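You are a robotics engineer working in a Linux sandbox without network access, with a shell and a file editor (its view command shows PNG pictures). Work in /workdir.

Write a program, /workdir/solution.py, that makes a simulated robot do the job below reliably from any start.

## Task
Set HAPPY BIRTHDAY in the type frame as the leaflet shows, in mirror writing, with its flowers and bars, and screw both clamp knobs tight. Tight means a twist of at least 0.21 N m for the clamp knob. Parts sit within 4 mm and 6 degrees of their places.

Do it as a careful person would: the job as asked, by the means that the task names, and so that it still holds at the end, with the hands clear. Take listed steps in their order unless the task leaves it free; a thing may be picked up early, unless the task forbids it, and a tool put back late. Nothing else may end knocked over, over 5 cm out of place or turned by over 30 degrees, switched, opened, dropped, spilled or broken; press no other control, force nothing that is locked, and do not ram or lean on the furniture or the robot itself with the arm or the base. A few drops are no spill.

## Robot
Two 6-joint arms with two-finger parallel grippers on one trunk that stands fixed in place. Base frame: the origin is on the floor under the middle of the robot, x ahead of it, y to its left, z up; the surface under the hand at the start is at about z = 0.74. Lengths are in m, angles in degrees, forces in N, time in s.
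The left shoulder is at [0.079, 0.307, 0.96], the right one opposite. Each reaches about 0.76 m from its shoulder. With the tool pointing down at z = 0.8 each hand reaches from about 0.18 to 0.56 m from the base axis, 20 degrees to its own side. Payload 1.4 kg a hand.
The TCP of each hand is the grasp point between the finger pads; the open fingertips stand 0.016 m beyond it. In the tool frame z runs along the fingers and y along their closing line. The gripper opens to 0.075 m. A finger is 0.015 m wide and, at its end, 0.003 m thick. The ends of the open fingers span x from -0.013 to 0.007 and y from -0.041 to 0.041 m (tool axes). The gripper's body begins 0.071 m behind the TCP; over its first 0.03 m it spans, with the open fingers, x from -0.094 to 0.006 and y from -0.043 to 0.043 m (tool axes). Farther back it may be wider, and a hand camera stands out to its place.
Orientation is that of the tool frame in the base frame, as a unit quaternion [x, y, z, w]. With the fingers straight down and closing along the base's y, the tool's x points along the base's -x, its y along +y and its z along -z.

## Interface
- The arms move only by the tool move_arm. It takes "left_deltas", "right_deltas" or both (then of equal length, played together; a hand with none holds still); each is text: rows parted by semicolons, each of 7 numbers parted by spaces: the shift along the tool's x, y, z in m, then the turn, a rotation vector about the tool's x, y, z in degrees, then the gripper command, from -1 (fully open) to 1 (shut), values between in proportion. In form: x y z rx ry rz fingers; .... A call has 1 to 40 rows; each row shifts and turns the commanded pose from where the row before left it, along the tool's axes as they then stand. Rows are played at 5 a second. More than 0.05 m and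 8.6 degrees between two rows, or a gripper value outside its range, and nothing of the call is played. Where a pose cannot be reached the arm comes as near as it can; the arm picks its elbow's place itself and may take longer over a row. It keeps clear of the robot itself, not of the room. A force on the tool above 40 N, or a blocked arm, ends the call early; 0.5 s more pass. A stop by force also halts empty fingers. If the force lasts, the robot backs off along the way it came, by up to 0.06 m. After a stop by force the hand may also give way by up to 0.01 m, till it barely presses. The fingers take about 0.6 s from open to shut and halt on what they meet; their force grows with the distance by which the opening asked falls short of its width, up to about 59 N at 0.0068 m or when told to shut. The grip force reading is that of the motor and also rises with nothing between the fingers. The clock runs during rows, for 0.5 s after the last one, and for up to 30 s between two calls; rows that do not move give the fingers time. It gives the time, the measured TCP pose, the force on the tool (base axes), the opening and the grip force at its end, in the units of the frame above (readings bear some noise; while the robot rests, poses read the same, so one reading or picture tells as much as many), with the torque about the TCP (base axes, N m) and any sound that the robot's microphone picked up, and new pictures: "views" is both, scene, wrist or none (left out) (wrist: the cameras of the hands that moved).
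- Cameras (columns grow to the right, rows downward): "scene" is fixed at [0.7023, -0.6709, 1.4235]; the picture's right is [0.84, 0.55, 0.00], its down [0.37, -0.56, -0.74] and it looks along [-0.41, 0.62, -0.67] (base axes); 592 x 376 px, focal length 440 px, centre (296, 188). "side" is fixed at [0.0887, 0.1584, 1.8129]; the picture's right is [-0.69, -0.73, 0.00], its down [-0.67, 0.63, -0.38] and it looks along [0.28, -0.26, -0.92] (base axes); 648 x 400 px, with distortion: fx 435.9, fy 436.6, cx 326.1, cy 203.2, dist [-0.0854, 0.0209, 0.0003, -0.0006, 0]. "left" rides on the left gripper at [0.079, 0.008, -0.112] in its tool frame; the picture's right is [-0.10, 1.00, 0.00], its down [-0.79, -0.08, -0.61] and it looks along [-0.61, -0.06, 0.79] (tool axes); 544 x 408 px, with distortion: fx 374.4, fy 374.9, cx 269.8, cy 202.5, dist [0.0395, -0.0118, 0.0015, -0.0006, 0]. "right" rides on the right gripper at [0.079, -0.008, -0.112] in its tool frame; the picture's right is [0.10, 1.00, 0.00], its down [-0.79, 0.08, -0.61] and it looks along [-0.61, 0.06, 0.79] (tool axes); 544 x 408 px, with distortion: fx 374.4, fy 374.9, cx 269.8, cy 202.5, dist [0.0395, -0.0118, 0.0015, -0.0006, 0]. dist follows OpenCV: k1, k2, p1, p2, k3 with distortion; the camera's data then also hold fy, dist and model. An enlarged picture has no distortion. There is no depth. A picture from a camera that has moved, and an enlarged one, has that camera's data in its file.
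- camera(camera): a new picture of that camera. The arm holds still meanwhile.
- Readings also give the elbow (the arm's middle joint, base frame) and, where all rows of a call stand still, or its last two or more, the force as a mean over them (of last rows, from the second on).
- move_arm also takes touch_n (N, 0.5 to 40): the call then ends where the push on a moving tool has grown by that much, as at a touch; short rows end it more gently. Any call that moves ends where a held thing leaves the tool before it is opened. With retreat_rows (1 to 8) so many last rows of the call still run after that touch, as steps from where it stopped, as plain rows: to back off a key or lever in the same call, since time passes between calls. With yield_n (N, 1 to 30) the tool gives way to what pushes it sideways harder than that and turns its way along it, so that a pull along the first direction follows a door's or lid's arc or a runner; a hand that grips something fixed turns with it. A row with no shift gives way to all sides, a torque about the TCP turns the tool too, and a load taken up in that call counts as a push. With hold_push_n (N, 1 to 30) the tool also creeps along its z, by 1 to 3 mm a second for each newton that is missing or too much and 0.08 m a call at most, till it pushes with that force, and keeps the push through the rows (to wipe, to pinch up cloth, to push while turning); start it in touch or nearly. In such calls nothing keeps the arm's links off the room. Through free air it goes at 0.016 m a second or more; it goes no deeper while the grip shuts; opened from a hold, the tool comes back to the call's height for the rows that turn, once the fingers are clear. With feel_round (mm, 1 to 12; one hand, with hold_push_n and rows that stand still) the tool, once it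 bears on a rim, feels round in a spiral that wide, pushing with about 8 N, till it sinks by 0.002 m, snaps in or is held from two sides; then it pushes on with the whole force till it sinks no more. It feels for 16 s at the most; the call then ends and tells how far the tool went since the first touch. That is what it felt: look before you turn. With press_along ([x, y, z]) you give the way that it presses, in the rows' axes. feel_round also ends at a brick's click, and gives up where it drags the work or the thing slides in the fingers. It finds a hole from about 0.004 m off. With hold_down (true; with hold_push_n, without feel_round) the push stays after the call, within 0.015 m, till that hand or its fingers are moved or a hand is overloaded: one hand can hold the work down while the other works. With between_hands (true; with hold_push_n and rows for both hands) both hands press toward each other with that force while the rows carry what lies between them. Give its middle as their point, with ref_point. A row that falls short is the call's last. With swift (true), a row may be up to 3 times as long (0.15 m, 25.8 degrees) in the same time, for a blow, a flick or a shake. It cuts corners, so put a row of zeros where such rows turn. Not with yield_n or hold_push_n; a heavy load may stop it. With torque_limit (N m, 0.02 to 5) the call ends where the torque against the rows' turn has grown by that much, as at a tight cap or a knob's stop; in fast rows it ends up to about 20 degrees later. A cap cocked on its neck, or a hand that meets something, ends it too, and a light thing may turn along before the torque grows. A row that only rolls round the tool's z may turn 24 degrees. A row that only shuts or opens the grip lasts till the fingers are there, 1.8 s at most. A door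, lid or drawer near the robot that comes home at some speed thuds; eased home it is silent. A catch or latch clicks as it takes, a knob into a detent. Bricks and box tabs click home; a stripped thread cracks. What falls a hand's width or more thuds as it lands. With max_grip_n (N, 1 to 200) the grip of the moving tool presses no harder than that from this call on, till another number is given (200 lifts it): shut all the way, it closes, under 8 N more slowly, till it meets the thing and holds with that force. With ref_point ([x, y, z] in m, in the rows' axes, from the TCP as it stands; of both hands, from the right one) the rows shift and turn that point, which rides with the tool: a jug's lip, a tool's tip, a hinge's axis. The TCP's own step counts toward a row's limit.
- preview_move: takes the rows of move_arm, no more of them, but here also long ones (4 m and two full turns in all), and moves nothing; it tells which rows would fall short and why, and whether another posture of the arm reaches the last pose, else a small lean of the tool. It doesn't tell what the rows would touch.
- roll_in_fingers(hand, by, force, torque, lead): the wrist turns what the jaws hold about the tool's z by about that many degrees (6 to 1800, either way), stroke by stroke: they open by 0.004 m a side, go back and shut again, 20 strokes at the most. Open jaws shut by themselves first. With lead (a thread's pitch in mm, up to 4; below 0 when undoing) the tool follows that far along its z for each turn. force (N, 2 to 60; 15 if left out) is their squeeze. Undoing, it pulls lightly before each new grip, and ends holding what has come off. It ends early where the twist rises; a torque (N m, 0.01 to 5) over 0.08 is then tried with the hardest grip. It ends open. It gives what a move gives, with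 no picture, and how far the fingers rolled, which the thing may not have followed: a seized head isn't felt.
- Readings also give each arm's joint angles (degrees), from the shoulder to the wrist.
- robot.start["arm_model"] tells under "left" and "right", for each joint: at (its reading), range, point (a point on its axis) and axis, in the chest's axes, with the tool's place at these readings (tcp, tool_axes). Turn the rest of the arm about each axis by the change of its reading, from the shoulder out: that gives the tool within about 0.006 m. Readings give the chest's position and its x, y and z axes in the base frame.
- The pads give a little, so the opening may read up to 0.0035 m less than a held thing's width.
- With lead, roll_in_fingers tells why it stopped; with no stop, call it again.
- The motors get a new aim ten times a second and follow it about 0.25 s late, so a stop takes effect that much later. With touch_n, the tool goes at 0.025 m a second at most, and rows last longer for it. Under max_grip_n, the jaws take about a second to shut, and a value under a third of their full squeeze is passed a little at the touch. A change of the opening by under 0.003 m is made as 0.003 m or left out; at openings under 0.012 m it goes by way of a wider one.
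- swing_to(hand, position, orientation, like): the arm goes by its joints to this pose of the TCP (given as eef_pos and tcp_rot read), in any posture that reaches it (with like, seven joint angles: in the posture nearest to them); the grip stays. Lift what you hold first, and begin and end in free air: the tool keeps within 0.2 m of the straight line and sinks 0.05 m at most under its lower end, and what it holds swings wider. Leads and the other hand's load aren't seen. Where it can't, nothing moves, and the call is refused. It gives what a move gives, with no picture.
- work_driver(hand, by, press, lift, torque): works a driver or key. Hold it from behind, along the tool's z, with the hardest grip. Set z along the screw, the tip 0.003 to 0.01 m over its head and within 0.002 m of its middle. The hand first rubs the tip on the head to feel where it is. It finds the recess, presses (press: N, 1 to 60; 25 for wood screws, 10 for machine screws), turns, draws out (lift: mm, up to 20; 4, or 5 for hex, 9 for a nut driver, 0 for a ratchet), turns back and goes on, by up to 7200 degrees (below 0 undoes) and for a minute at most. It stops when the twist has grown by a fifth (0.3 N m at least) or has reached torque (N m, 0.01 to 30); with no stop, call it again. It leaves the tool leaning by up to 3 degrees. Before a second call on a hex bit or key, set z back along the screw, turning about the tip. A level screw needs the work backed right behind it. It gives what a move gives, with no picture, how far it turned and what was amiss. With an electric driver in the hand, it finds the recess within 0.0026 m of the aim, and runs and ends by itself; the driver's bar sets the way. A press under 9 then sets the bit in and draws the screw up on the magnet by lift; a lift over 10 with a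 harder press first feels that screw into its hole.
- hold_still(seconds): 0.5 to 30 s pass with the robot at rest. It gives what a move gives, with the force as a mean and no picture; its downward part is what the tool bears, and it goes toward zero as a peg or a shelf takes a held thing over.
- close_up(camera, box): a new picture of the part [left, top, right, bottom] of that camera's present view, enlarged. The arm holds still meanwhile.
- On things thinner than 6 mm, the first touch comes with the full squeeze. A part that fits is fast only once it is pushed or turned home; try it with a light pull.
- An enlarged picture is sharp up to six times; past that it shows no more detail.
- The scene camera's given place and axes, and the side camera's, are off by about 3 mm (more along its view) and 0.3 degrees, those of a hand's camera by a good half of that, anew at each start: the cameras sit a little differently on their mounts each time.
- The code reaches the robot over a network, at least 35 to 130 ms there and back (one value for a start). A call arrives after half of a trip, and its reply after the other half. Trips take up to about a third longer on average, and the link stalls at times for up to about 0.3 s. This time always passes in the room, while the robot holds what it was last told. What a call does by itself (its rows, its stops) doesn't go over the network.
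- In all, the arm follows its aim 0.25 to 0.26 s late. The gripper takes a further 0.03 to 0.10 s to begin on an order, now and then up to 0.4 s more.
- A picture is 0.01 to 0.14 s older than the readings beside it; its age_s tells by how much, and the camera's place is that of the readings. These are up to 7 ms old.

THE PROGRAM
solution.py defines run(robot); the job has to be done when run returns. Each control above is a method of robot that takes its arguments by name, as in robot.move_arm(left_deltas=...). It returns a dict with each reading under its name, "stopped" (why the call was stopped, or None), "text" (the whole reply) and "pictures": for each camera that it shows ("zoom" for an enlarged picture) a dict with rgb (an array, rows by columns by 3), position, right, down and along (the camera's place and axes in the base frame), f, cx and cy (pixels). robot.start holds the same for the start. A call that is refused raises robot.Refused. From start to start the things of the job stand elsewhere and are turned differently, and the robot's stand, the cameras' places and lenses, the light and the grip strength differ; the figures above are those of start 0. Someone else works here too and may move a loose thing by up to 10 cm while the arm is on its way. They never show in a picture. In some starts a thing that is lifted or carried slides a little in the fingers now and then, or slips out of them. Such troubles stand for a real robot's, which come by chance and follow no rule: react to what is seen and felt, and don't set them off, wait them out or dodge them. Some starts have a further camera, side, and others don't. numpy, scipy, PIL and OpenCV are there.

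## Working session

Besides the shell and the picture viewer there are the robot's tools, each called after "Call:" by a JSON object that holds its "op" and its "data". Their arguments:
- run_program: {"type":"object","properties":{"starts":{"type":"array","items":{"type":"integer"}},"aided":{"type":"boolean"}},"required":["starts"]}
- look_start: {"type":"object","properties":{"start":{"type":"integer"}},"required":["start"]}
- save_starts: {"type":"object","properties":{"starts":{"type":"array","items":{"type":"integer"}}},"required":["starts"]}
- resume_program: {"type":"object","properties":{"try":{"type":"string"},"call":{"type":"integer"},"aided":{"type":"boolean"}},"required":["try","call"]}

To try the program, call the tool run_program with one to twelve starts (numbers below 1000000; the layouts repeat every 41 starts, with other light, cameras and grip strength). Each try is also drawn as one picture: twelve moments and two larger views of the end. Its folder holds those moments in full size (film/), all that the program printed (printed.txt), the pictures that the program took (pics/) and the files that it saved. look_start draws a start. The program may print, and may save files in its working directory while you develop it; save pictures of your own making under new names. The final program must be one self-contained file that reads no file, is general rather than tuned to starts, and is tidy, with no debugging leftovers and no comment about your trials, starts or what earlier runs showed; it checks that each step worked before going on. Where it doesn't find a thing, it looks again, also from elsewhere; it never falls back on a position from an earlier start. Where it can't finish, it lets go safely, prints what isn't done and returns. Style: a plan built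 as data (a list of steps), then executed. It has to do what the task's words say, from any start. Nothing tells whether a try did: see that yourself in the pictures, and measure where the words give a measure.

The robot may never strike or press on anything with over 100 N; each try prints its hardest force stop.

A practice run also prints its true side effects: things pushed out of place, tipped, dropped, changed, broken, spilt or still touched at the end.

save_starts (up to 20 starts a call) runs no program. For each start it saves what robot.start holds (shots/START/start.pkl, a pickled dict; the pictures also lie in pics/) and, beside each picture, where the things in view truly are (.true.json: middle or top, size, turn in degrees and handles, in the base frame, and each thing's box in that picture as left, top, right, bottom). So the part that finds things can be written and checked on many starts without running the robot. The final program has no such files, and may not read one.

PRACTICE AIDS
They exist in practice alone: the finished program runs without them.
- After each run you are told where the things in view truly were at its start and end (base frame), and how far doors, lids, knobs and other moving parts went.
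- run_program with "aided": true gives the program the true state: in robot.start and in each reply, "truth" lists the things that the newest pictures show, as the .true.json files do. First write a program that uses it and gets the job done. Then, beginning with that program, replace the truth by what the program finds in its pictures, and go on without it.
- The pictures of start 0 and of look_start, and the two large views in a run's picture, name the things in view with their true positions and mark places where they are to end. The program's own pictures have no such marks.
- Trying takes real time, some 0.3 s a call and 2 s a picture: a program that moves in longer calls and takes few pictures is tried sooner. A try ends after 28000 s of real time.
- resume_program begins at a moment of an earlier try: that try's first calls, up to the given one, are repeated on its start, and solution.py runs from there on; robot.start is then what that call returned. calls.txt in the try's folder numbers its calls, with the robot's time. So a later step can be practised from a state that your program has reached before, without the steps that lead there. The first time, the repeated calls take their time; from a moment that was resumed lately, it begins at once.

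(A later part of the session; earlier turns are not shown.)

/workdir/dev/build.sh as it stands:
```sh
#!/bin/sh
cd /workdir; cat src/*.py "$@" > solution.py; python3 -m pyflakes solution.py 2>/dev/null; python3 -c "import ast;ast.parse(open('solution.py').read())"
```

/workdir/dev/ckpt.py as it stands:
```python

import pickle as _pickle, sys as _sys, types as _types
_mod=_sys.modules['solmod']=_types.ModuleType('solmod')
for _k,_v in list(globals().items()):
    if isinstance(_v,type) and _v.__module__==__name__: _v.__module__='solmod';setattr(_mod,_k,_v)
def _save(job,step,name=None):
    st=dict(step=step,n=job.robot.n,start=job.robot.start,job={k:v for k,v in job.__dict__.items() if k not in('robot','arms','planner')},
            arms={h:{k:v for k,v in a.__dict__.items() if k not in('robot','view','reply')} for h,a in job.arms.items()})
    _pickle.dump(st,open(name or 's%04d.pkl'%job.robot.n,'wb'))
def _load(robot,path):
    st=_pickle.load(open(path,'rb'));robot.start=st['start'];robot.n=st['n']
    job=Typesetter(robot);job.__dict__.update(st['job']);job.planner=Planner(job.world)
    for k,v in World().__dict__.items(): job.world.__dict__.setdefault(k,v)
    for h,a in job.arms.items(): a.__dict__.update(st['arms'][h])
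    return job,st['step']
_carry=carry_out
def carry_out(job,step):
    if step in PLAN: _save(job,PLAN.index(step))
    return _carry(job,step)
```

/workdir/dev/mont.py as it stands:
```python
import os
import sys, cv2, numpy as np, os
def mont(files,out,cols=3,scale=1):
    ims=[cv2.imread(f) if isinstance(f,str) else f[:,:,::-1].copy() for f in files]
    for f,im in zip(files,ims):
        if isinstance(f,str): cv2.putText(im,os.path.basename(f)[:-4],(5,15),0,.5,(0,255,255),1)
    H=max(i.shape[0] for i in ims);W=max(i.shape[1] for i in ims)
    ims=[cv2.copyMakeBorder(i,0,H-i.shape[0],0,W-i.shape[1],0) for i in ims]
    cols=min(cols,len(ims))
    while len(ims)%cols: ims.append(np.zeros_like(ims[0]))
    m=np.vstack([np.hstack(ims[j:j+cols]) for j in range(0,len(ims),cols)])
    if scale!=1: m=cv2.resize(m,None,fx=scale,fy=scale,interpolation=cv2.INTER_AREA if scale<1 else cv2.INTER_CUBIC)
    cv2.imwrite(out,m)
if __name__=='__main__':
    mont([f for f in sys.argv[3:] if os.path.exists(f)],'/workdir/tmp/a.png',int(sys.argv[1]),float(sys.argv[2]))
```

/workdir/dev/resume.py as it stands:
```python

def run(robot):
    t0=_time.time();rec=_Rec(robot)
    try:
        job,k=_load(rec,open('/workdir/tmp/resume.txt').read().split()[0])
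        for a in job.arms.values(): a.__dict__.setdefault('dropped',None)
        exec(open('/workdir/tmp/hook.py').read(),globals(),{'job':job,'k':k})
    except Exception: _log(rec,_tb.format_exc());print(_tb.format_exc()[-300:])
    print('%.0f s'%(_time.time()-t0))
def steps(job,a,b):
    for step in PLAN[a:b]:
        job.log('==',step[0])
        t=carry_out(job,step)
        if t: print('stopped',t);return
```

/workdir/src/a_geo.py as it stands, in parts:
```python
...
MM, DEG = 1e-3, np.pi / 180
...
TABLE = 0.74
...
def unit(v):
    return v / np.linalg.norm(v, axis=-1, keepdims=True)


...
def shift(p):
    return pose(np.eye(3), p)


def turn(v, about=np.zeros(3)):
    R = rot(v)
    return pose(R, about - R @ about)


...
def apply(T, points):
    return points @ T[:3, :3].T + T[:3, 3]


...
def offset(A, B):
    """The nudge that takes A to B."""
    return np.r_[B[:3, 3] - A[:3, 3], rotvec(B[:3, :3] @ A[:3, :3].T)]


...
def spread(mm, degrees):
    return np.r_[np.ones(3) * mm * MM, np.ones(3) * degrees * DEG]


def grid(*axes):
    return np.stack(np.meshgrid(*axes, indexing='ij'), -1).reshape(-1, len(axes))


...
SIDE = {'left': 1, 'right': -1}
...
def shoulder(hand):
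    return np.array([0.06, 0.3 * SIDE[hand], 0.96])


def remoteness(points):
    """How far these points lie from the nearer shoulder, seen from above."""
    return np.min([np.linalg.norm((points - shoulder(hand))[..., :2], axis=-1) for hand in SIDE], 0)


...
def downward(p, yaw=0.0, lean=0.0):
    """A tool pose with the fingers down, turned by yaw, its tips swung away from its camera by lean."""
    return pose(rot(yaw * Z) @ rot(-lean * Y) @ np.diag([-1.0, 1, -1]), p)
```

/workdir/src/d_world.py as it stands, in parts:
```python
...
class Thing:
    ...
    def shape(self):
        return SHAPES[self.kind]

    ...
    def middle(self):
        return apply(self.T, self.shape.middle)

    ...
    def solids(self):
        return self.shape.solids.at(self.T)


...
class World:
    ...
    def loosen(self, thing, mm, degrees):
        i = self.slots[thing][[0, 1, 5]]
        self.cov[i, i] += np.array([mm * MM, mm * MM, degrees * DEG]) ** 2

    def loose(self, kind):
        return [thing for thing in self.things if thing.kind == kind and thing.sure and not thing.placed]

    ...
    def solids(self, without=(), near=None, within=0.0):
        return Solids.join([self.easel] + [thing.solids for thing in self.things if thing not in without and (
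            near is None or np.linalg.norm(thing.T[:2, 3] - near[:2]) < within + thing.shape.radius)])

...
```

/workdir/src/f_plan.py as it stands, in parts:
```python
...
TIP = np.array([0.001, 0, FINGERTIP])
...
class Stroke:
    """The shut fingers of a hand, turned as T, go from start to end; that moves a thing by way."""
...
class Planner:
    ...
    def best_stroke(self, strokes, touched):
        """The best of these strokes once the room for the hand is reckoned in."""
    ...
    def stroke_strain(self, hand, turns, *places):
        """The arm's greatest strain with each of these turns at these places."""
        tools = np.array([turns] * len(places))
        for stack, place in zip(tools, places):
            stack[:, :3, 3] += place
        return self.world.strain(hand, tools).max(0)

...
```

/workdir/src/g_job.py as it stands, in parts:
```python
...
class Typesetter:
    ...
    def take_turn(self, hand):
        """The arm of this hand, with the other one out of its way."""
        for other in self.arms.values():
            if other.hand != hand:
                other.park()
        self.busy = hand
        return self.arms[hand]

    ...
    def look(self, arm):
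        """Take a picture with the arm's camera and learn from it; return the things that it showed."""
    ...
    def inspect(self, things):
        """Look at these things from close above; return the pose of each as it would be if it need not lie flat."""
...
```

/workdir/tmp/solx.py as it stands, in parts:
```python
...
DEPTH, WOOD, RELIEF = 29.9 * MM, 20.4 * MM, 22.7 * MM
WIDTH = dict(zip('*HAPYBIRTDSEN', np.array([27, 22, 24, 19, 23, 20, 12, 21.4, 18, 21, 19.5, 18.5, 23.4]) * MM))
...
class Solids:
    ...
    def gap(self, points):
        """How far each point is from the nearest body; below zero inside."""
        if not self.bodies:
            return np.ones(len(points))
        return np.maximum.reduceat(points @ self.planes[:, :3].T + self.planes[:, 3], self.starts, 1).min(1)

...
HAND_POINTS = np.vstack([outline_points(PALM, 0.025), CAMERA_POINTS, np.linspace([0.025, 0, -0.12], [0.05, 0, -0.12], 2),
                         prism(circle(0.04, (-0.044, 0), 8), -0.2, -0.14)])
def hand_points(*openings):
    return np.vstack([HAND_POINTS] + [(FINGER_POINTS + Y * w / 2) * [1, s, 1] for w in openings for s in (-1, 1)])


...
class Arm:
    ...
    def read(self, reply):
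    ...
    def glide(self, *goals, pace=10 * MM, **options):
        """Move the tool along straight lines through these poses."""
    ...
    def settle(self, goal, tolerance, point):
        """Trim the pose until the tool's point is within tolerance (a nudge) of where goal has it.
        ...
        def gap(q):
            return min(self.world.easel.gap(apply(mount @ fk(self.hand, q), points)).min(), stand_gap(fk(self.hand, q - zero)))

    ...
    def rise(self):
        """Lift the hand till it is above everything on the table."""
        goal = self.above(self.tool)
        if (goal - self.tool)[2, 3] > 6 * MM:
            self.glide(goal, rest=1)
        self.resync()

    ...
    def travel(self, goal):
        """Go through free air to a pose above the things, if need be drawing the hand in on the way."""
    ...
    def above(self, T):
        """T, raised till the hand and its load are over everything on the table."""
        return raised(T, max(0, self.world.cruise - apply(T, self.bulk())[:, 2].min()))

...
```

View /workdir/runs/031_start17/film.png

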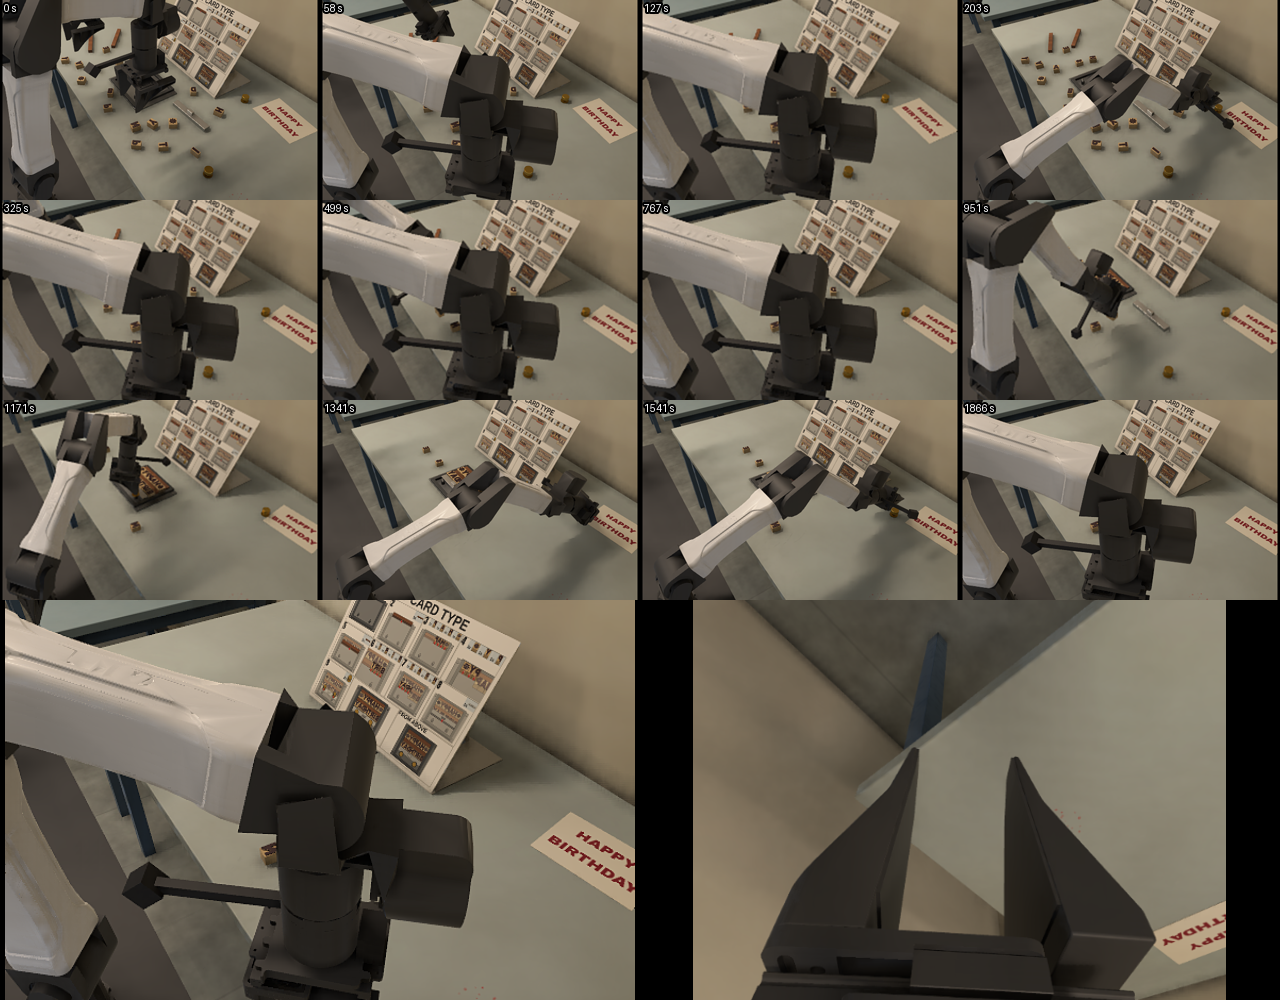

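```bash
cd /workdir; cat > tmp/hook.py <<'EOF'
for a in job.arms.values(): a.read(job.robot.hold_still(seconds=0.5))
def drag(job, thing, way, press, leans, rolls, at):
    world, planner = job.world, job.planner
    fingers = hand_points(0)[len(HAND_POINTS):]
    strokes = []
    top = apply(thing.T, thing.shape.corners)[:, 2].max() + (RELIEF - WOOD) * (thing.kind in WIDTH)
    spot = np.r_[thing.middle[:2], top] - at * unit(way)
    for hand in SIDE:
        out = thing.middle - shoulder(hand)
        turns = np.array([downward(np.zeros(3), np.arctan2(out[1], out[0]) + yaw, lean) @ turn(roll * Z) for yaw, lean, roll in
                          grid(range(-30, 31, 10), leans, rolls) * DEG])
        for T in turns:
            p = apply(T, fingers)
            T[:3, 3] = -p[p[:, 2] < p[:, 2].min() + 0.3 * MM].mean(0)
        turns = turns[[apply(T, HAND_POINTS)[:, 2].min() + top > TABLE + 10 * MM for T in turns]]
        costs = planner.stroke_strain(hand, turns, spot, spot + way, spot + 0.03 * Z)
        strokes += [Stroke(c, hand, T, spot, spot + way, way) for c, T in zip(costs, turns) if np.isfinite(c)]
    s = planner.best_stroke(strokes, thing)
    job.log('drag', thing.kind, thing.middle, s.cost, s.hand, s.T[:3, 2], s.T[:3, 0])
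    arm, start = job.take_turn(s.hand), shift(s.start) @ s.T
    arm.rise(); arm.opening = 0.0
    arm.travel(arm.above(shift(6 * MM * Z) @ start))
    job.look(arm)
    arm.settle(arm.above(shift(6 * MM * Z) @ start), spread(1.5, 3), TIP)
    arm.glide(shift(-3 * MM * Z) @ start, pace=5 * MM, touching=True)
    job.log('  down', (offset(start, arm.tool) / spread(1, 1)).round(1), arm.reply[arm.hand + '_contact_force'])
    job.look(arm)
    low = shift(-press * Z) @ start
    arm.glide(low, shift(way) @ low, pace=5 * MM, touching=True)
    job.log('  dragged', (offset(shift(way) @ start, arm.tool) / spread(1, 1)).round(1), arm.reply[arm.hand + '_contact_force'])
    before = thing.middle
    thing.T = shift(way) @ thing.T
    world.loosen(thing, 8, 10)
    job.look(arm)
    arm.glide(shift(0.025 * Z) @ arm.tool, touching=True)
    arm.rise()
    seen = thing in job.look(arm)
    job.inspect([thing])
    job.log('  moved', seen, (thing.middle - before) / MM, [(t.T[:2, 3], t.sure) for t in world.things if t.kind == thing.kind])
globals()['drag'] = drag
knob = max(job.world.loose('knob'), key=lambda t: remoteness(t.middle))
drag(job, knob, np.array([-0.04, -0.012, 0]), 15 * MM, [40, 46, 50, 54, 57, 60, 63, 66], [0, -45, 45, -75, 75, -90, 90], 0)
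for kind in 'HT':
    t = job.world.loose(kind)[0]
    ways = [w for w in (s * 0.025 * t.T[:3, 0] for s in (1, -1))]
    w = max(ways, key=lambda w: job.world.solids([t]).gap((t.middle + w)[None])[0])
    drag(job, t, w, 15 * MM, [40, 50], [0, -90, 90], 0)
EOF
echo /workdir/runs/031_start17/s0050.pkl > tmp/resume.txt; sh dev/build.sh dev/rec.py dev/ckpt.py dev/drop.py dev/resume.py
```

```text
(no output)
```

Call:
{"op": "resume_program", "data": {"try": "031_start17", "call": 50}}

```text
start 17: the program ran to its end; ended at 158 s after 17 calls; force stops 0; side effects: none; picture: runs/034_start17/film.png
truly, at the start (base frame, m): flower type block middle [0.497, -0.182, 0.752], turned 149.0 degrees; letter h type block middle [0.66, -0.229, 0.752], turned -159.0 degrees; letter a type block middle [0.413, 0.241, 0.752], turned -21.0 degrees; letter p type block middle [0.349, 0.002, 0.752], turned 69.0 degrees; letter p type block middle [0.351, -0.194, 0.752], turned 50.0 degrees; letter y type block middle [0.327, 0.374, 0.752], turned -117.0 degrees; flower type block middle [0.333, 0.202, 0.752], turned -38.0 degrees; letter b type block middle [0.394, 0.071, 0.752], turned 145.0 degrees; letter i type block middle [0.484, -0.318, 0.752], turned -171.0 degrees; letter r type block middle [0.659, 0.121, 0.752], turned -16.0 degrees; letter t type block middle [0.415, -0.246, 0.752], turned -118.0 degrees; letter h type block middle [0.574, 0.219, 0.752], turned -110.0 degrees; letter d type block middle [0.656, -0.093, 0.752], turned -34.0 degrees; letter a type block middle [0.364, 0.307, 0.752], turned 86.0 degrees; letter y type block middle [0.439, -0.148, 0.752], turned -165.0 degrees; spacing bar middle [0.481, 0.461, 0.747],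 turned 65.0 degrees
truly, at the end (base frame, m): flower type block middle [0.497, -0.182, 0.752], turned 149.0 degrees; letter h type block middle [0.66, -0.229, 0.752], turned -159.0 degrees; letter a type block middle [0.413, 0.241, 0.752], turned -21.0 degrees; letter p type block middle [0.349, 0.002, 0.752], turned 69.0 degrees; letter p type block middle [0.351, -0.194, 0.752], turned 50.0 degrees; letter y type block middle [0.327, 0.374, 0.752], turned -117.0 degrees; flower type block middle [0.333, 0.202, 0.752], turned -38.0 degrees; letter i type block middle [0.484, -0.318, 0.752], turned -171.0 degrees; letter r type block middle [0.659, 0.121, 0.752], turned -16.0 degrees; letter t type block middle [0.415, -0.246, 0.752], turned -118.0 degrees; letter h type block middle [0.574, 0.219, 0.752], turned -110.0 degrees; letter d type block middle [0.656, -0.093, 0.752], turned -34.0 degrees; letter a type block middle [0.364, 0.307, 0.752], turned 86.0 degrees; letter y type block middle [0.439, -0.148, 0.752], turned -165.0 degrees; spacing bar middle [0.481, 0.461, 0.747], turned 65.0 degrees; spacing bar middle [0.601, 0.429, 0.747], turned -128.0 degrees
le "solution.py", line 2621, in run
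    exec(open('/workdir/tmp/hook.py').read(),globals(),{'job':job,'k':k})
    ~~~~^^^^^^^^^^^^^^^^^^^^^^^^^^^^^^^^^^^^^^^^^^^^^^^^^^^^^^^^^^^^^^^^^
  File "<string>", line 45, in <module>
  File "<string>", line 45, in <genexpr>
NameError: name 't' is not defined

17 s
```

```bash
cd /workdir; cut -c1-300 runs/034_start17/out.txt | head; ls runs/034_start17/*.jpg; python dev/mont.py 2 0.6 runs/034_start17/o*.jpg
```

```text
  52   134 drag knob [ 0.779 -0.226  0.751] 1.5560349231101636 right [ 0.909  0.094 -0.407] [-0.204  0.95  -0.236]
  59   145   down [-1.2  0.1 -2.3 -0.2 -0.  -0.1] [-6.8, -0.1, 2.9]
  61   149   dragged [ -2.4   1.  -20.   -0.1   0.7   0.1] [5.6, 0.6, -3.1]
  67   158   moved True [ 0.318 -0.161 -0.017] [(array([ 0.461, -0.389]), True), (array([ 0.778, -0.226]), True)]
  67   158 Traceback (most recent call last):
  File "solution.py", line 2621, in run
    exec(open('/workdir/tmp/hook.py').read(),globals(),{'job':job,'k':k})
    ~~~~^^^^^^^^^^^^^^^^^^^^^^^^^^^^^^^^^^^^^^^^^^^^^^^^^^^^^^^^^^^^^^^^^
  File "<string>", line 45, in <module>
  File "<string>", line 45, in <genexpr>
runs/034_start17/o0054.jpg
runs/034_start17/o0060.jpg
runs/034_start17/o0062.jpg
runs/034_start17/o0065.jpg
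runs/034_start17/o0067.jpg
```

View /workdir/tmp/a.png

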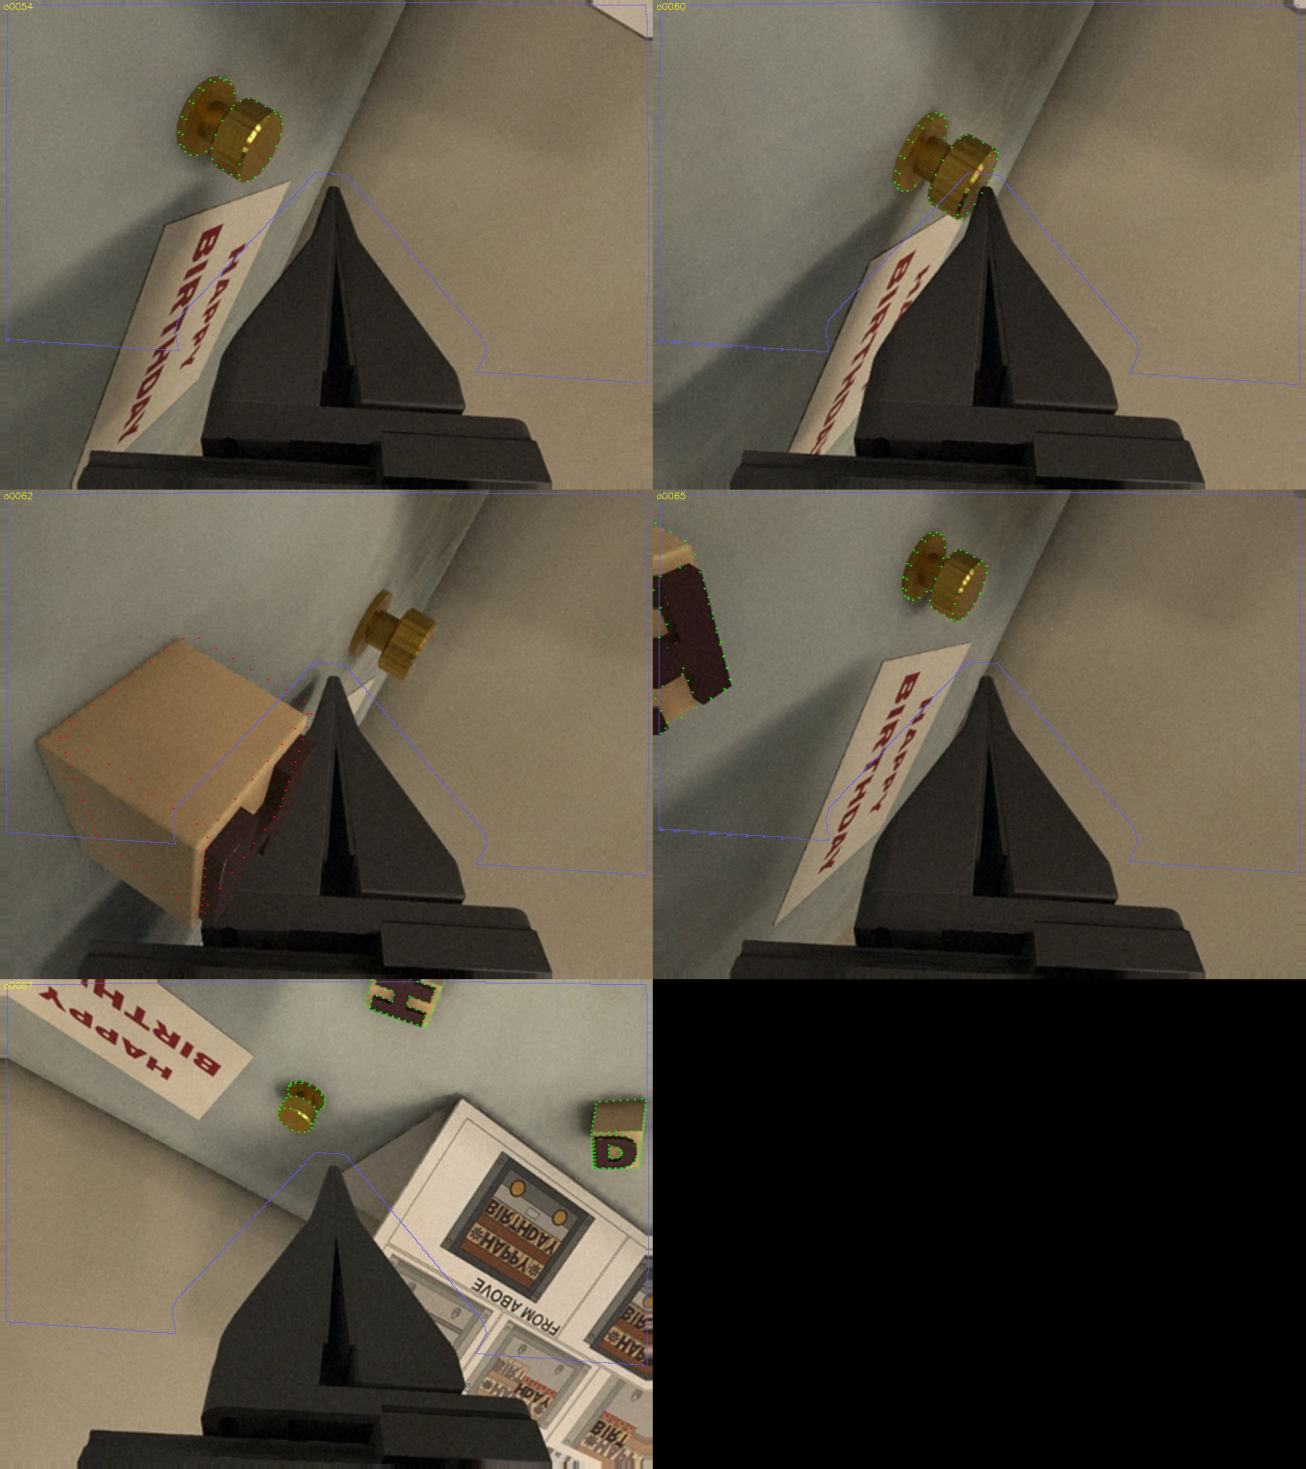

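```bash
cd /workdir; cat > tmp/hook.py <<'EOF'
for a in job.arms.values(): a.read(job.robot.hold_still(seconds=0.5))
def drag(job, thing, way, press, leans, rolls, past):
    world, planner = job.world, job.planner
    fingers = hand_points(0)[len(HAND_POINTS):]
    strokes = []
    corners = apply(thing.T, thing.shape.corners)
    top = corners[:, 2].max()
    corners = corners[corners[:, 2] > top - MM]
    for hand in SIDE:
        out = thing.middle - shoulder(hand)
        turns = np.array([downward(np.zeros(3), np.arctan2(out[1], out[0]) + yaw, lean) @ turn(roll * Z) for yaw, lean, roll in
                          grid(range(-30, 31, 10), leans, rolls) * DEG])
        spot = np.r_[thing.middle[:2], top]
        for T in turns:
            az = unit(T[:3, 2] * [1, 1, 0])
            T[:3, 3] = -T[:3, :3] @ TIP + az * (((corners - spot) @ az).max() + past)
            T[2, 3] -= 0.008
            while thing.solids.gap(apply(T, fingers) + spot).min() < 0: T[2, 3] += 0.0005
        turns = turns[[apply(T, HAND_POINTS)[:, 2].min() + top > TABLE + 10 * MM for T in turns]]
        costs = planner.stroke_strain(hand, turns, spot, spot + way, spot + 0.03 * Z) + 3 * (1 + unit(turns[:, :2, 2]) @ unit(way)[:2])
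        strokes += [Stroke(c, hand, T, spot, spot + way, way) for c, T in zip(costs, turns) if np.isfinite(c)]
    s = planner.best_stroke(strokes, thing)
    job.log('drag', thing.kind, thing.middle, s.cost, s.hand, s.T[:3, 2], s.T[:3, 0], apply(s.T, TIP))
    arm, start = job.take_turn(s.hand), shift(s.start) @ s.T
    arm.rise(); arm.opening = 0.0
    arm.travel(arm.above(shift(6 * MM * Z) @ start))
    job.look(arm)
    arm.settle(arm.above(shift(6 * MM * Z) @ start), spread(1.5, 3), TIP)
    arm.glide(shift(-3 * MM * Z) @ start, pace=5 * MM, touching=True)
    job.log('  down', (offset(start, arm.tool) / spread(1, 1)).round(1), arm.reply[arm.hand + '_contact_force'])
    job.look(arm)
    low = shift(-press * Z) @ start
    arm.glide(low, shift(way) @ low, pace=5 * MM, touching=True)
    job.log('  dragged', (offset(shift(way) @ start, arm.tool) / spread(1, 1)).round(1), arm.reply[arm.hand + '_contact_force'])
    before = thing.middle
    thing.T = shift(way) @ thing.T
    world.loosen(thing, 8, 10)
    job.look(arm)
    arm.glide(shift(0.025 * Z) @ arm.tool, touching=True)
    arm.rise()
    seen = thing in job.look(arm)
    job.inspect([thing])
    job.log('  moved', way / MM, seen, (thing.middle - before) / MM, [(t.T[:2, 3], t.sure) for t in world.things if t.kind == thing.kind])
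globals()['drag'] = drag
def more(job):
    knob = max(job.world.loose('knob'), key=lambda t: remoteness(t.middle))
    drag(job, knob, np.array([-0.04, -0.012, 0]), 12 * MM, [40, 46, 50, 54, 57, 60, 63, 66], [0, -45, 45, -75, 75, -90, 90], 5 * MM)
    for kind in 'IT':
        t = job.world.loose(kind)[0]
        drag(job, t, 0.025 * unit((shoulder('right') - t.middle) * [1, 1, 0]), 12 * MM, [50, 57] if kind == 'T' else [60], [0] if kind == 'T' else [-90, 90], 5 * MM)
more(job)
EOF
```

```text
(no output)
```

Call:
{"op": "resume_program", "data": {"try": "031_start17", "call": 50}}

```text
start 17: the program ran to its end; ended at 183 s after 27 calls; force stops 0; side effects: none; picture: runs/035_start17/film.png
truly, at the start (base frame, m): flower type block middle [0.497, -0.182, 0.752], turned 149.0 degrees; letter h type block middle [0.66, -0.229, 0.752], turned -159.0 degrees; letter a type block middle [0.413, 0.241, 0.752], turned -21.0 degrees; letter p type block middle [0.349, 0.002, 0.752], turned 69.0 degrees; letter p type block middle [0.351, -0.194, 0.752], turned 50.0 degrees; letter y type block middle [0.327, 0.374, 0.752], turned -117.0 degrees; flower type block middle [0.333, 0.202, 0.752], turned -38.0 degrees; letter b type block middle [0.394, 0.071, 0.752], turned 145.0 degrees; letter i type block middle [0.484, -0.318, 0.752], turned -171.0 degrees; letter r type block middle [0.659, 0.121, 0.752], turned -16.0 degrees; letter t type block middle [0.415, -0.246, 0.752], turned -118.0 degrees; letter h type block middle [0.574, 0.219, 0.752], turned -110.0 degrees; letter d type block middle [0.656, -0.093, 0.752], turned -34.0 degrees; letter a type block middle [0.364, 0.307, 0.752], turned 86.0 degrees; letter y type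 block middle [0.439, -0.148, 0.752], turned -165.0 degrees; spacing bar middle [0.481, 0.461, 0.747], turned 65.0 degrees
truly, at the end (base frame, m): flower type block middle [0.497, -0.182, 0.752], turned 149.0 degrees; letter h type block middle [0.66, -0.229, 0.752], turned -159.0 degrees; letter a type block middle [0.413, 0.241, 0.752], turned -21.0 degrees; letter p type block middle [0.349, 0.002, 0.752], turned 69.0 degrees; letter p type block middle [0.351, -0.194, 0.752], turned 50.0 degrees; letter y type block middle [0.327, 0.374, 0.752], turned -117.0 degrees; flower type block middle [0.333, 0.202, 0.752], turned -38.0 degrees; letter b type block middle [0.394, 0.071, 0.752], turned 145.0 degrees; letter i type block middle [0.453, -0.323, 0.746], turned -172.0 degrees; letter r type block middle [0.659, 0.121, 0.752], turned -16.0 degrees; letter t type block middle [0.415, -0.246, 0.752], turned -118.0 degrees; letter h type block middle [0.574, 0.219, 0.752], turned -110.0 degrees; letter d type block middle [0.656, -0.093, 0.752], turned -34.0 degrees; letter a type block middle [0.364, 0.307, 0.752], turned 86.0 degrees; letter y type block middle [0.439, -0.148, 0.752], turned -165.0 degrees; spacing bar middle [0.481, 0.461, 0.747], turned 65.0 degrees
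      ~~~~~~~~~~^^^^^^^
KeyError: Thing(kind='I', T=array([[ 0.986, -0.169,  0.   ,  0.449],
       [ 0.169,  0.986,  0.001, -0.315],
       [-0.   , -0.001,  1.   ,  0.74 ],
       [ 0.   ,  0.   ,  0.   ,  1.   ]]), merit=np.float64(1.0), missed=np.int64(2), placed=False, place=None, failures=())

39 s
```

```bash
cd /workdir; cut -c1-300 runs/035_start17/out.txt | head -20; ls runs/035_start17/*.jpg
```

```text
  52   134 drag knob [ 0.779 -0.226  0.751] 3.1296010605337075 right [ 0.801  0.389 -0.454] [ 0.316 -0.92  -0.231] [0.016 0.008 0.003]
  57   147   down [-0.9  0.3 -1.6 -0.   0.1 -0. ] [-8.7, -0.5, 3.4]
  59   152   dragged [ 4.8  2.2 -0.6 -0.3 -1.9  0.4] [5.6, 1.0, -0.9]
  64   157   moved [-40. -12.   0.] True [-33.032 -10.497   0.003] [(array([ 0.461, -0.389]), True), (array([ 0.745, -0.236]), True)]
  64   157 drag I [ 0.474 -0.316  0.75 ] 0.057579842884121775 right [ 0.858  0.117 -0.5  ] [-0.135  0.991 -0.   ] [0.011 0.002 0.002]
  68   168   down [ 1.2  0.5 -0.1  0.1 -0.6  0.2] [0.2, 1.1, 2.7]
  70   171   dragged [ 5.1 -3.2 -2.  -0.4 -2.3 -0.3] [1.6, 0.3, 4.0]
  77   183 Traceback (most recent call last):
  File "solution.py", line 2621, in run
    exec(open('/workdir/tmp/hook.py').read(),globals(),{'job':job,'k':k})
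    ~~~~^^^^^^^^^^^^^^^^^^^^^^^^^^^^^^^^^^^^^^^^^^^^^^^^^^^^^^^^^^^^^^^^^
  File "<string>", line 51, in <module>
  File "<string>", line 50, in more
  File "<string>", line 42, in drag
  File "solution.py", line 2016, in inspect
    poses.update({thing: self.world.fit_freely(view, thing) for thing in left})
                         ~~~~~~~~~~~~~~~~~~~~~^^^^^^^^^^^^^
  File "solution.py", line 1043, in fit_freely
    doubt = self.relation(view, thing)[2] + np.diag(np.r_[2 * MM, 2 * MM, 4 * MM, tilt, tilt, tilt / 2] ** 2)
            ~~~~~~~~~~~~~^^^^^^^^^^^^^
runs/035_start17/o0054.jpg
runs/035_start17/o0058.jpg
runs/035_start17/o0060.jpg
runs/035_start17/o0062.jpg
runs/035_start17/o0064.jpg
runs/035_start17/o0066.jpg
runs/035_start17/o0069.jpg
runs/035_start17/o0071.jpg
runs/035_start17/o0073.jpg
runs/035_start17/o0075.jpg
runs/035_start17/o0077.jpg
```

```bash
cd /workdir; for d in runs/029_* runs/030_* runs/031_*; do if grep -q "bring in" $d/out.txt; then echo $d; grep -E "bring in|stroked|TROUBLE fetch" $d/out.txt | sed 's/np.float64//g; s/array//g; s/  */ /g' | awk '/bring in/{print; p=1; next} /TROUBLE/{print; next} p{print; p=0}' | cut -c1-215; fi; done | grep -v start17 | head -70
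```

```text
runs/030_start12
 28 72 bring in A [0.725 0.294] ((4.2), 'left', ([ 0.714, -0.277, -0.643]), 2.0) None
runs/030_start13
 39 97 bring in bar [0.6 0.526] ((7.9), 'left', ([ 0.31 , 0.146, -0.939]), 2.8) None
 253 420 bring in bar [0.629 0.422] ((7.2), 'left', ([ 0.343, 0.007, -0.939]), 4.5) None
 296 492 stroked [-5.4 0.7 -1.3 0.1 0.8 -0. ]
runs/031_start10
 44 119 bring in R [ 0.729 -0.016] None ((-4.8), 'right', ([ 0.749, -0.051, 0.754]), ([-0.021, 0.036, 0. ]), ([ 0.703, 0.457, -0.545]), ([ 0.545, -0.839, -0. ]))
 50 132 stroked [-1.5 -2.6 -5.9 -0.4 0.7 -0.1]
 58 142 bring in R [0.721 0.014] None ((-6.1), 'right', ([ 0.742, -0.021, 0.754]), ([-0.021, 0.036, 0. ]), ([ 0.684, 0.486, -0.545]), ([ 0.579, -0.815, -0. ]))
 62 153 stroked [ 3. -0.7 4.9 0.3 -0.6 -0.4]
 72 181 bring in R [0.711 0.033] ((14.5), 'left', ([ 0.665, -0.402, -0.629]), (6.3)) ((-4.4), 'right', ([0.725, 0.008, 0.755]), ([-0.021, 0.036, 0. ]), ([ 0.884, 0.109, -0.454]), ([-0.235, 0.944, -0.231]))
 76 192 stroked [ 3.7 -2.2 5.1 0.4 -0.7 -0.6]
 79 195 bring in R [0.685 0.068] ((6.7), 'left', ([ 0.726, -0.24 , -0.644]), 5.0) None
 86 212 TROUBLE fetch the parts behind the frame the fingers did not close on the R
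 89 216 bring in bar [0.628 0.221] ((4.6), 'left', ([ 0.19 , -0.098, -0.977]), 0.7) None
 107 243 bring in bar [0.786 0.286] ((9.3), 'left', ([ 0.697, -0.32 , -0.642]), 3.8) None
 507 836 stroked [-6.6 -2.7 -3.9 0. 1.5 -0.7]
 581 951 bring in R [0.705 0.059] ((6.6), 'left', ([ 0.696, -0.32 , -0.643]), 1.6) None
runs/031_start12
 40 102 bring in A [0.724 0.29 ] ((4.0), 'left', ([ 0.716, -0.274, -0.643]), 2.0) None
 372 607 stroked [-5.5 -0.2 -2.2 0.3 0.9 -0.4]
 50 132 bring in knob [ 0.779 -0.226] None ((-2.9), 'right', ([ 0.786, -0.184, 0.757]), ([-0.007, -0.041, 0. ]), ([ 0.889, -0.064, -0.454]), ([ 0.071, 0.997, -0. ]))
 57 147 stroked [ 1.2 4.2 2.9 0.4 -0.9 0.6]
 60 150 bring in knob [ 0.783 -0.252] None ((-2.6), 'right', ([ 0.797, -0.228, 0.752]), ([-0.021, -0.036, 0. ]), ([ 0.865, 0.212, -0.454]), ([ 0.238, -0.971, -0. ]))
 65 168 stroked [-0.3 4.2 -2.6 0.2 0.3 0.6]
 71 176 bring in knob [ 0.774 -0.284] None ((-5.7), 'right', ([ 0.792, -0.263, 0.752]), ([-0.027, -0.032, 0. ]), ([ 0.874, 0.174, -0.454]), ([ 0.073, -0.97 , -0.231]))
 82 199 stroked [ 4.6 3.7 10.1 0.1 -2.1 0.8]
 90 208 bring in knob [ 0.779 -0.289] None ((-4.3), 'right', ([ 0.797, -0.267, 0.752]), ([-0.027, -0.032, 0. ]), ([ 0.875, 0.169, -0.454]), ([ 0.067, -0.971, -0.231]))
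 98 227 stroked [-0.7 3.6 -3.3 0.1 0.2 0.5]
 101 231 bring in knob [ 0.768 -0.317] None ((-10.8), 'right', ([ 0.8 , -0.317, 0.752]), ([-0.042, 0. , 0. ]), ([ 0.83 , -0.325, -0.454]), ([ 0.365, 0.931, -0. ]))
 105 250 stroked [ 4.2 0. 8. -0. -1.7 -0. ]
 108 253 bring in knob [ 0.751 -0.316] ((6.1), 'right', ([ 0.778, -0.008, -0.629]), 2.6) None
 115 265 TROUBLE fetch the parts behind the frame the fingers did not close on the knob
 354 638 stroked [-5.4 0.4 -2.5 0.4 1.2 -0.1]
 713 1282 bring in knob [ 0.757 -0.316] ((7.2), 'right', ([ 0.778, -0.023, -0.628]), 2.6) None
 727 1311 bring in knob [ 0.787 -0.315] None ((-1.7), 'right', ([ 0.801, -0.34 , 0.752]), ([-0.021, 0.036, 0. ]), ([ 0.874, -0.173, -0.454]), ([ 0.195, 0.981, -0. ]))
 734 1337 stroked [ 1.5 -5.3 1.4 -0.5 -0.3 -0.8]
 740 1344 bring in knob [ 0.776 -0.283] None ((-5.1), 'right', ([ 0.794, -0.262, 0.752]), ([-0.027, -0.032, 0. ]), ([ 0.874, 0.175, -0.454]), ([ 0.075, -0.97 , -0.231]))
 748 1374 stroked [-1.4 1. -2.7 -0.2 0.4 0.1]
 754 1381 bring in knob [ 0.786 -0.298] None ((-1.7), 'right', ([ 0.8 , -0.274, 0.752]), ([-0.021, -0.036, 0. ]), ([ 0.877, 0.157, -0.454]), ([ 0.177, -0.984, -0. ]))
 762 1406 stroked [ 0.7 5.1 0.6 0.1 -0.4 0.8]
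 768 1414 bring in knob [ 0.769 -0.332] None ((-9.8), 'right', ([ 0.803, -0.332, 0.752]), ([-0.042, 0. , 0. ]), ([ 0.823, -0.342, -0.454]), ([ 0.384, 0.923, -0. ]))
 779 1447 stroked [ 3.7 0.1 9.4 0. -1.6 0.1]
 782 1451 bring in knob [ 0.779 -0.326] None ((-4.8), 'right', ([ 0.797, -0.348, 0.752]), ([-0.027, 0.032, 0. ]), ([ 0.871, -0.186, -0.454]), ([ 0.087, 0.969, -0.231]))
 790 1475 stroked [ 0.3 -3.6 2.3 -0.2 -0.3 -0.6]
 796 1482 bring in knob [ 0.756 -0.294] ((6.9), 'right', ([ 0.777, -0.034, -0.629]), 2.6) None
 812 1509 bring in knob [ 0.771 -0.298] None ((-10.2), 'right', ([ 0.803, -0.303, 0.752]), ([-0.041, 0.007, 0. ]), ([ 0.877, 0.158, -0.454]), ([ 0.177, -0.984, -0. ]))
 820 1538 stroked [ 3.4 -0.9 8.4 -0.2 -1.2 -0.3]
 830 1551 bring in knob [ 0.741 -0.294] ((4.2), 'right', ([ 0.766, 0.001, -0.642]), 1.6) None
runs/031_start18
 36 86 bring in A [0.698 0.348] ((2.8), 'left', ([ 0.666, 0.379, -0.643]), 2.0) None
 296 507 stroked [-4.7 -0.6 -0.2 -0.1 1.1 -0. ]
runs/031_start19
 36 91 bring in * [ 0.735 -0.306] ((5.5), 'right', ([ 0.727, 0.242, -0.643]), (3.4)) None
 320 520 stroked [-4.6 1.2 -0.8 -0.3 0.8 -0.1]
runs/031_start4
 59 168 bring in Y [ 0.697 -0.015] ((9.6), 'right', ([ 0.754, 0.139, -0.642]), (3.4)) None
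 81 203 bring in R [0.7 0.068] ((9.8), 'left', ([ 0.764, -0.039, -0.644]), 5.3) None
 99 235 bring in bar [0.674 0.195] ((13.6), 'left', ([ 0.47 , -0.002, -0.883]), 7.2) ((-3.5), 'left', ([0.698, 0.186, 0.744]), ([-0.02 , 0.007, 0. ]), ([ 0.719, 0.003, -0.695]), ([ 0.004, -1. , -0. ]))
 104 252 stroked [ 1.4 -1. 2.2 0.1 -0.7 -0.3]
 107 256 bring in bar [0.662 0.202] ((11.8), 'left', ([ 0.344, 0.008, -0.939]), 3.4) ((2.3), 'left', ([0.692, 0.185, 0.744]), ([-0.006, 0.003, 0. ]), ([ 0.71 , -0.115, -0.695]), ([ 0.16 , 0.987, -0. ]))
 115 277 stroked [ 0.2 -2. 0.8 0. -0.1 -0.2]
 118 280 bring in bar [0.66 0.206] ((13.5), 'left', ([ 0.339, -0.237, -0.91 ]), 2.9) ((3.1), 'left', ([0.685, 0.185, 0.744]), ([-0.005, 0.004, 0. ]), ([ 0.706, 0.138, -0.695]), ([ 0.009, -0.982, -0.186]))
 123 296 stroked [ 1. -1.4 1.6 -0.2 -0.2 0. ]
 126 299 bring in bar [0.659 0.203] ((14.3), 'left', ([ 0.347, 0.002, -0.938]), 3.4) ((4.1), 'left', ([0.685, 0.172, 0.744]), ([-0.004, 0.005, 0. ]), ([ 0.719, 0.009, -0.695]), ([ 0.013, -1. , -0. ]))
 130 308 stroked [ 0.7 -1.7 1.2 -0.1 -0.2 -0.2]
 133 312 bring in bar [0.658 0.209] ((15.3), 'left', ([ 0.348, 0.002, -0.938]), 4.1) ((5.3), 'left', ([0.683, 0.165, 0.744]), ([-0.003, 0.006, 0. ]), ([ 0.719, 0.017, -0.695]), ([ 0.023, -1. , -0. ]))
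 138 322 stroked [ 0.4 -0.8 1.2 -0.2 -0.4 -0.2]
 141 326 bring in bar [0.658 0.21 ] ((15.4), 'left', ([ 0.349, 0.003, -0.937]), 4.1) None
```

```bash
cd /workdir; python - <<'EOF'
s=open('tmp/hook.py').read()
s=s[:s.index('def more(job)')].replace('range(-30, 31, 10), leans','range(-60, 61, 10), leans').replace("3 * (1 + unit","30 * (1 + unit").replace("    job.inspect([thing])\n","")
s+='''
def more(job):
    for kind, at in (('H', (.66, -.229)), ('T', (.415, -.246)), ('P', (.351, -.194)), ('B', (.394, .071)), ('bar', (.601, .429))):
        t = min(job.world.loose(kind), key=lambda t: np.linalg.norm(t.T[:2, 3] - at))
        d = t.T[:3, 1 if kind == 'bar' else 0] * [1, 1, 0]
        d = d * np.sign(-d[0])
        try: drag(job, t, 0.025 * d, 12 * MM, [50, 57, 60], [0, -90, 90], 5 * MM) if kind != 'bar' else None
        except Exception as e: job.log('ERR', kind, repr(e)[:100])
more(job)
'''
open('tmp/hook.py','w').write(s)
EOF
```

```text
(no output)
```

Call:
{"op": "resume_program", "data": {"try": "031_start17", "call": 50}}

```text
start 17: the program ran to its end; ended at 192 s after 39 calls; force stops 0; side effects: none; picture: runs/036_start17/film.png
truly, at the start (base frame, m): flower type block middle [0.497, -0.182, 0.752], turned 149.0 degrees; letter h type block middle [0.66, -0.229, 0.752], turned -159.0 degrees; letter a type block middle [0.413, 0.241, 0.752], turned -21.0 degrees; letter p type block middle [0.349, 0.002, 0.752], turned 69.0 degrees; letter p type block middle [0.351, -0.194, 0.752], turned 50.0 degrees; letter y type block middle [0.327, 0.374, 0.752], turned -117.0 degrees; flower type block middle [0.333, 0.202, 0.752], turned -38.0 degrees; letter b type block middle [0.394, 0.071, 0.752], turned 145.0 degrees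; letter i type block middle [0.484, -0.318, 0.752], turned -171.0 degrees; letter r type block middle [0.659, 0.121, 0.752], turned -16.0 degrees; letter t type block middle [0.415, -0.246, 0.752], turned -118.0 degrees; letter h type block middle [0.574, 0.219, 0.752], turned -110.0 degrees; letter d type block middle [0.656, -0.093, 0.752], turned -34.0 degrees; letter a type block middle [0.364, 0.307, 0.752], turned 86.0 degrees; letter y type block middle [0.439, -0.148, 0.752], turned -165.0 degrees; spacing bar middle [0.481, 0.461, 0.747], turned 65.0 degrees
truly, at the end (base frame, m): flower type block middle [0.497, -0.182, 0.752], turned 149.0 degrees; letter h type block middle [0.641, -0.233, 0.752], turned -161.0 degrees; letter a type block middle [0.413, 0.241, 0.752], turned -21.0 degrees; letter p type block middle [0.349, 0.002, 0.752], turned 69.0 degrees; letter p type block middle [0.337, -0.212, 0.752], turned 42.0 degrees; letter y type block middle [0.327, 0.374, 0.752], turned -117.0 degrees; flower type block middle [0.333, 0.202, 0.752], turned -38.0 degrees; letter b type block middle [0.372, 0.086, 0.752], turned 152.0 degrees; letter i type block middle [0.484, -0.318, 0.752], turned -171.0 degrees; letter r type block middle [0.659, 0.121, 0.752], turned -16.0 degrees; letter t type block middle [0.407, -0.264, 0.752], turned -117.0 degrees; letter h type block middle [0.574, 0.219, 0.752], turned -110.0 degrees; letter d type block middle [0.656, -0.093, 0.752], turned -34.0 degrees; letter a type block middle [0.364, 0.307, 0.752], turned 86.0 degrees; letter y type block middle [0.439, -0.148, 0.752], turned -165.0 degrees; spacing bar middle [0.481, 0.461, 0.747], turned 65.0 degrees
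46 s
```

```bash
cd /workdir; cut -c1-200 runs/036_start17/out.txt | head -30
```

```text
  52   134 drag H [ 0.651 -0.226  0.75 ] 0.0891739302480743 right [ 0.801  0.248 -0.545] [-0.295  0.955 -0.   ] [0.016 0.005 0.001]
  56   142   down [ 1.3 -0.9  0.3  0.5 -0.7 -0.2] [-4.5, -0.8, 3.1]
  58   145   dragged [ 6.2  2.   0.3  0.4 -2.5  0.3] [4.9, 0.4, -1.6]
  61   147   moved [-23.246  -9.2     0.   ] True [-19.015  -4.336   0.011] [(array([0.561, 0.222]), True), (array([ 0.632, -0.23 ]), True)]
  61   147 drag T [ 0.406 -0.244  0.75 ] 0.02599349232361936 right [ 0.443  0.744 -0.5  ] [-0.859  0.512 -0.   ] [0.007 0.013 0.001]
  64   154   down [-1.2  0.7  0.2  0.8  0.   0.3] [-1.9, 1.2, 3.4]
  66   157   dragged [ 4.   3.5  0.2  2.4 -1.9  1. ] [1.2, 3.1, 1.7]
  69   159   moved [-11.895 -21.989   0.   ] True [ -8.927 -18.255   0.023] [(array([ 0.397, -0.262]), True)]
  69   159 drag P [ 0.34  -0.192  0.75 ] 0.0025052289326997126 right [ 0.482  0.595 -0.643] [-0.777  0.629 -0.   ] [0.009 0.011 0.001]
  74   168   down [-0.1  1.1 -0.6  0.9 -0.5  0.5] [-2.7, -0.2, 5.2]
  76   171   dragged [ 5.   2.9 -3.   2.3 -2.3  0.9] [1.6, 2.2, 0.6]
  79   173   moved [-15.975 -19.23   -0.   ] True [-14.919 -18.511  -0.005] [(array([ 0.325, -0.211]), True), (array([0.337, 0.004]), True)]
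  79   173 drag B [0.382 0.073 0.75 ] 0.0014870478904449591 left [ 0.626 -0.441 -0.643] [-0.526  0.37  -0.766] [ 0.012 -0.009  0.001]
  84   187   down [ 2.4 -1.9  0.2 -0.3 -0.8 -0.2] [0.7, -0.4, 2.3]
  86   190   dragged [ 6.6 -4.6 -3.7 -1.1 -1.7  0. ] [2.1, -1.4, -1.7]
  89   192   moved [-20.587  14.183   0.   ] True [-22.148  14.859  -0.   ] [(array([0.36 , 0.088]), True)]
```

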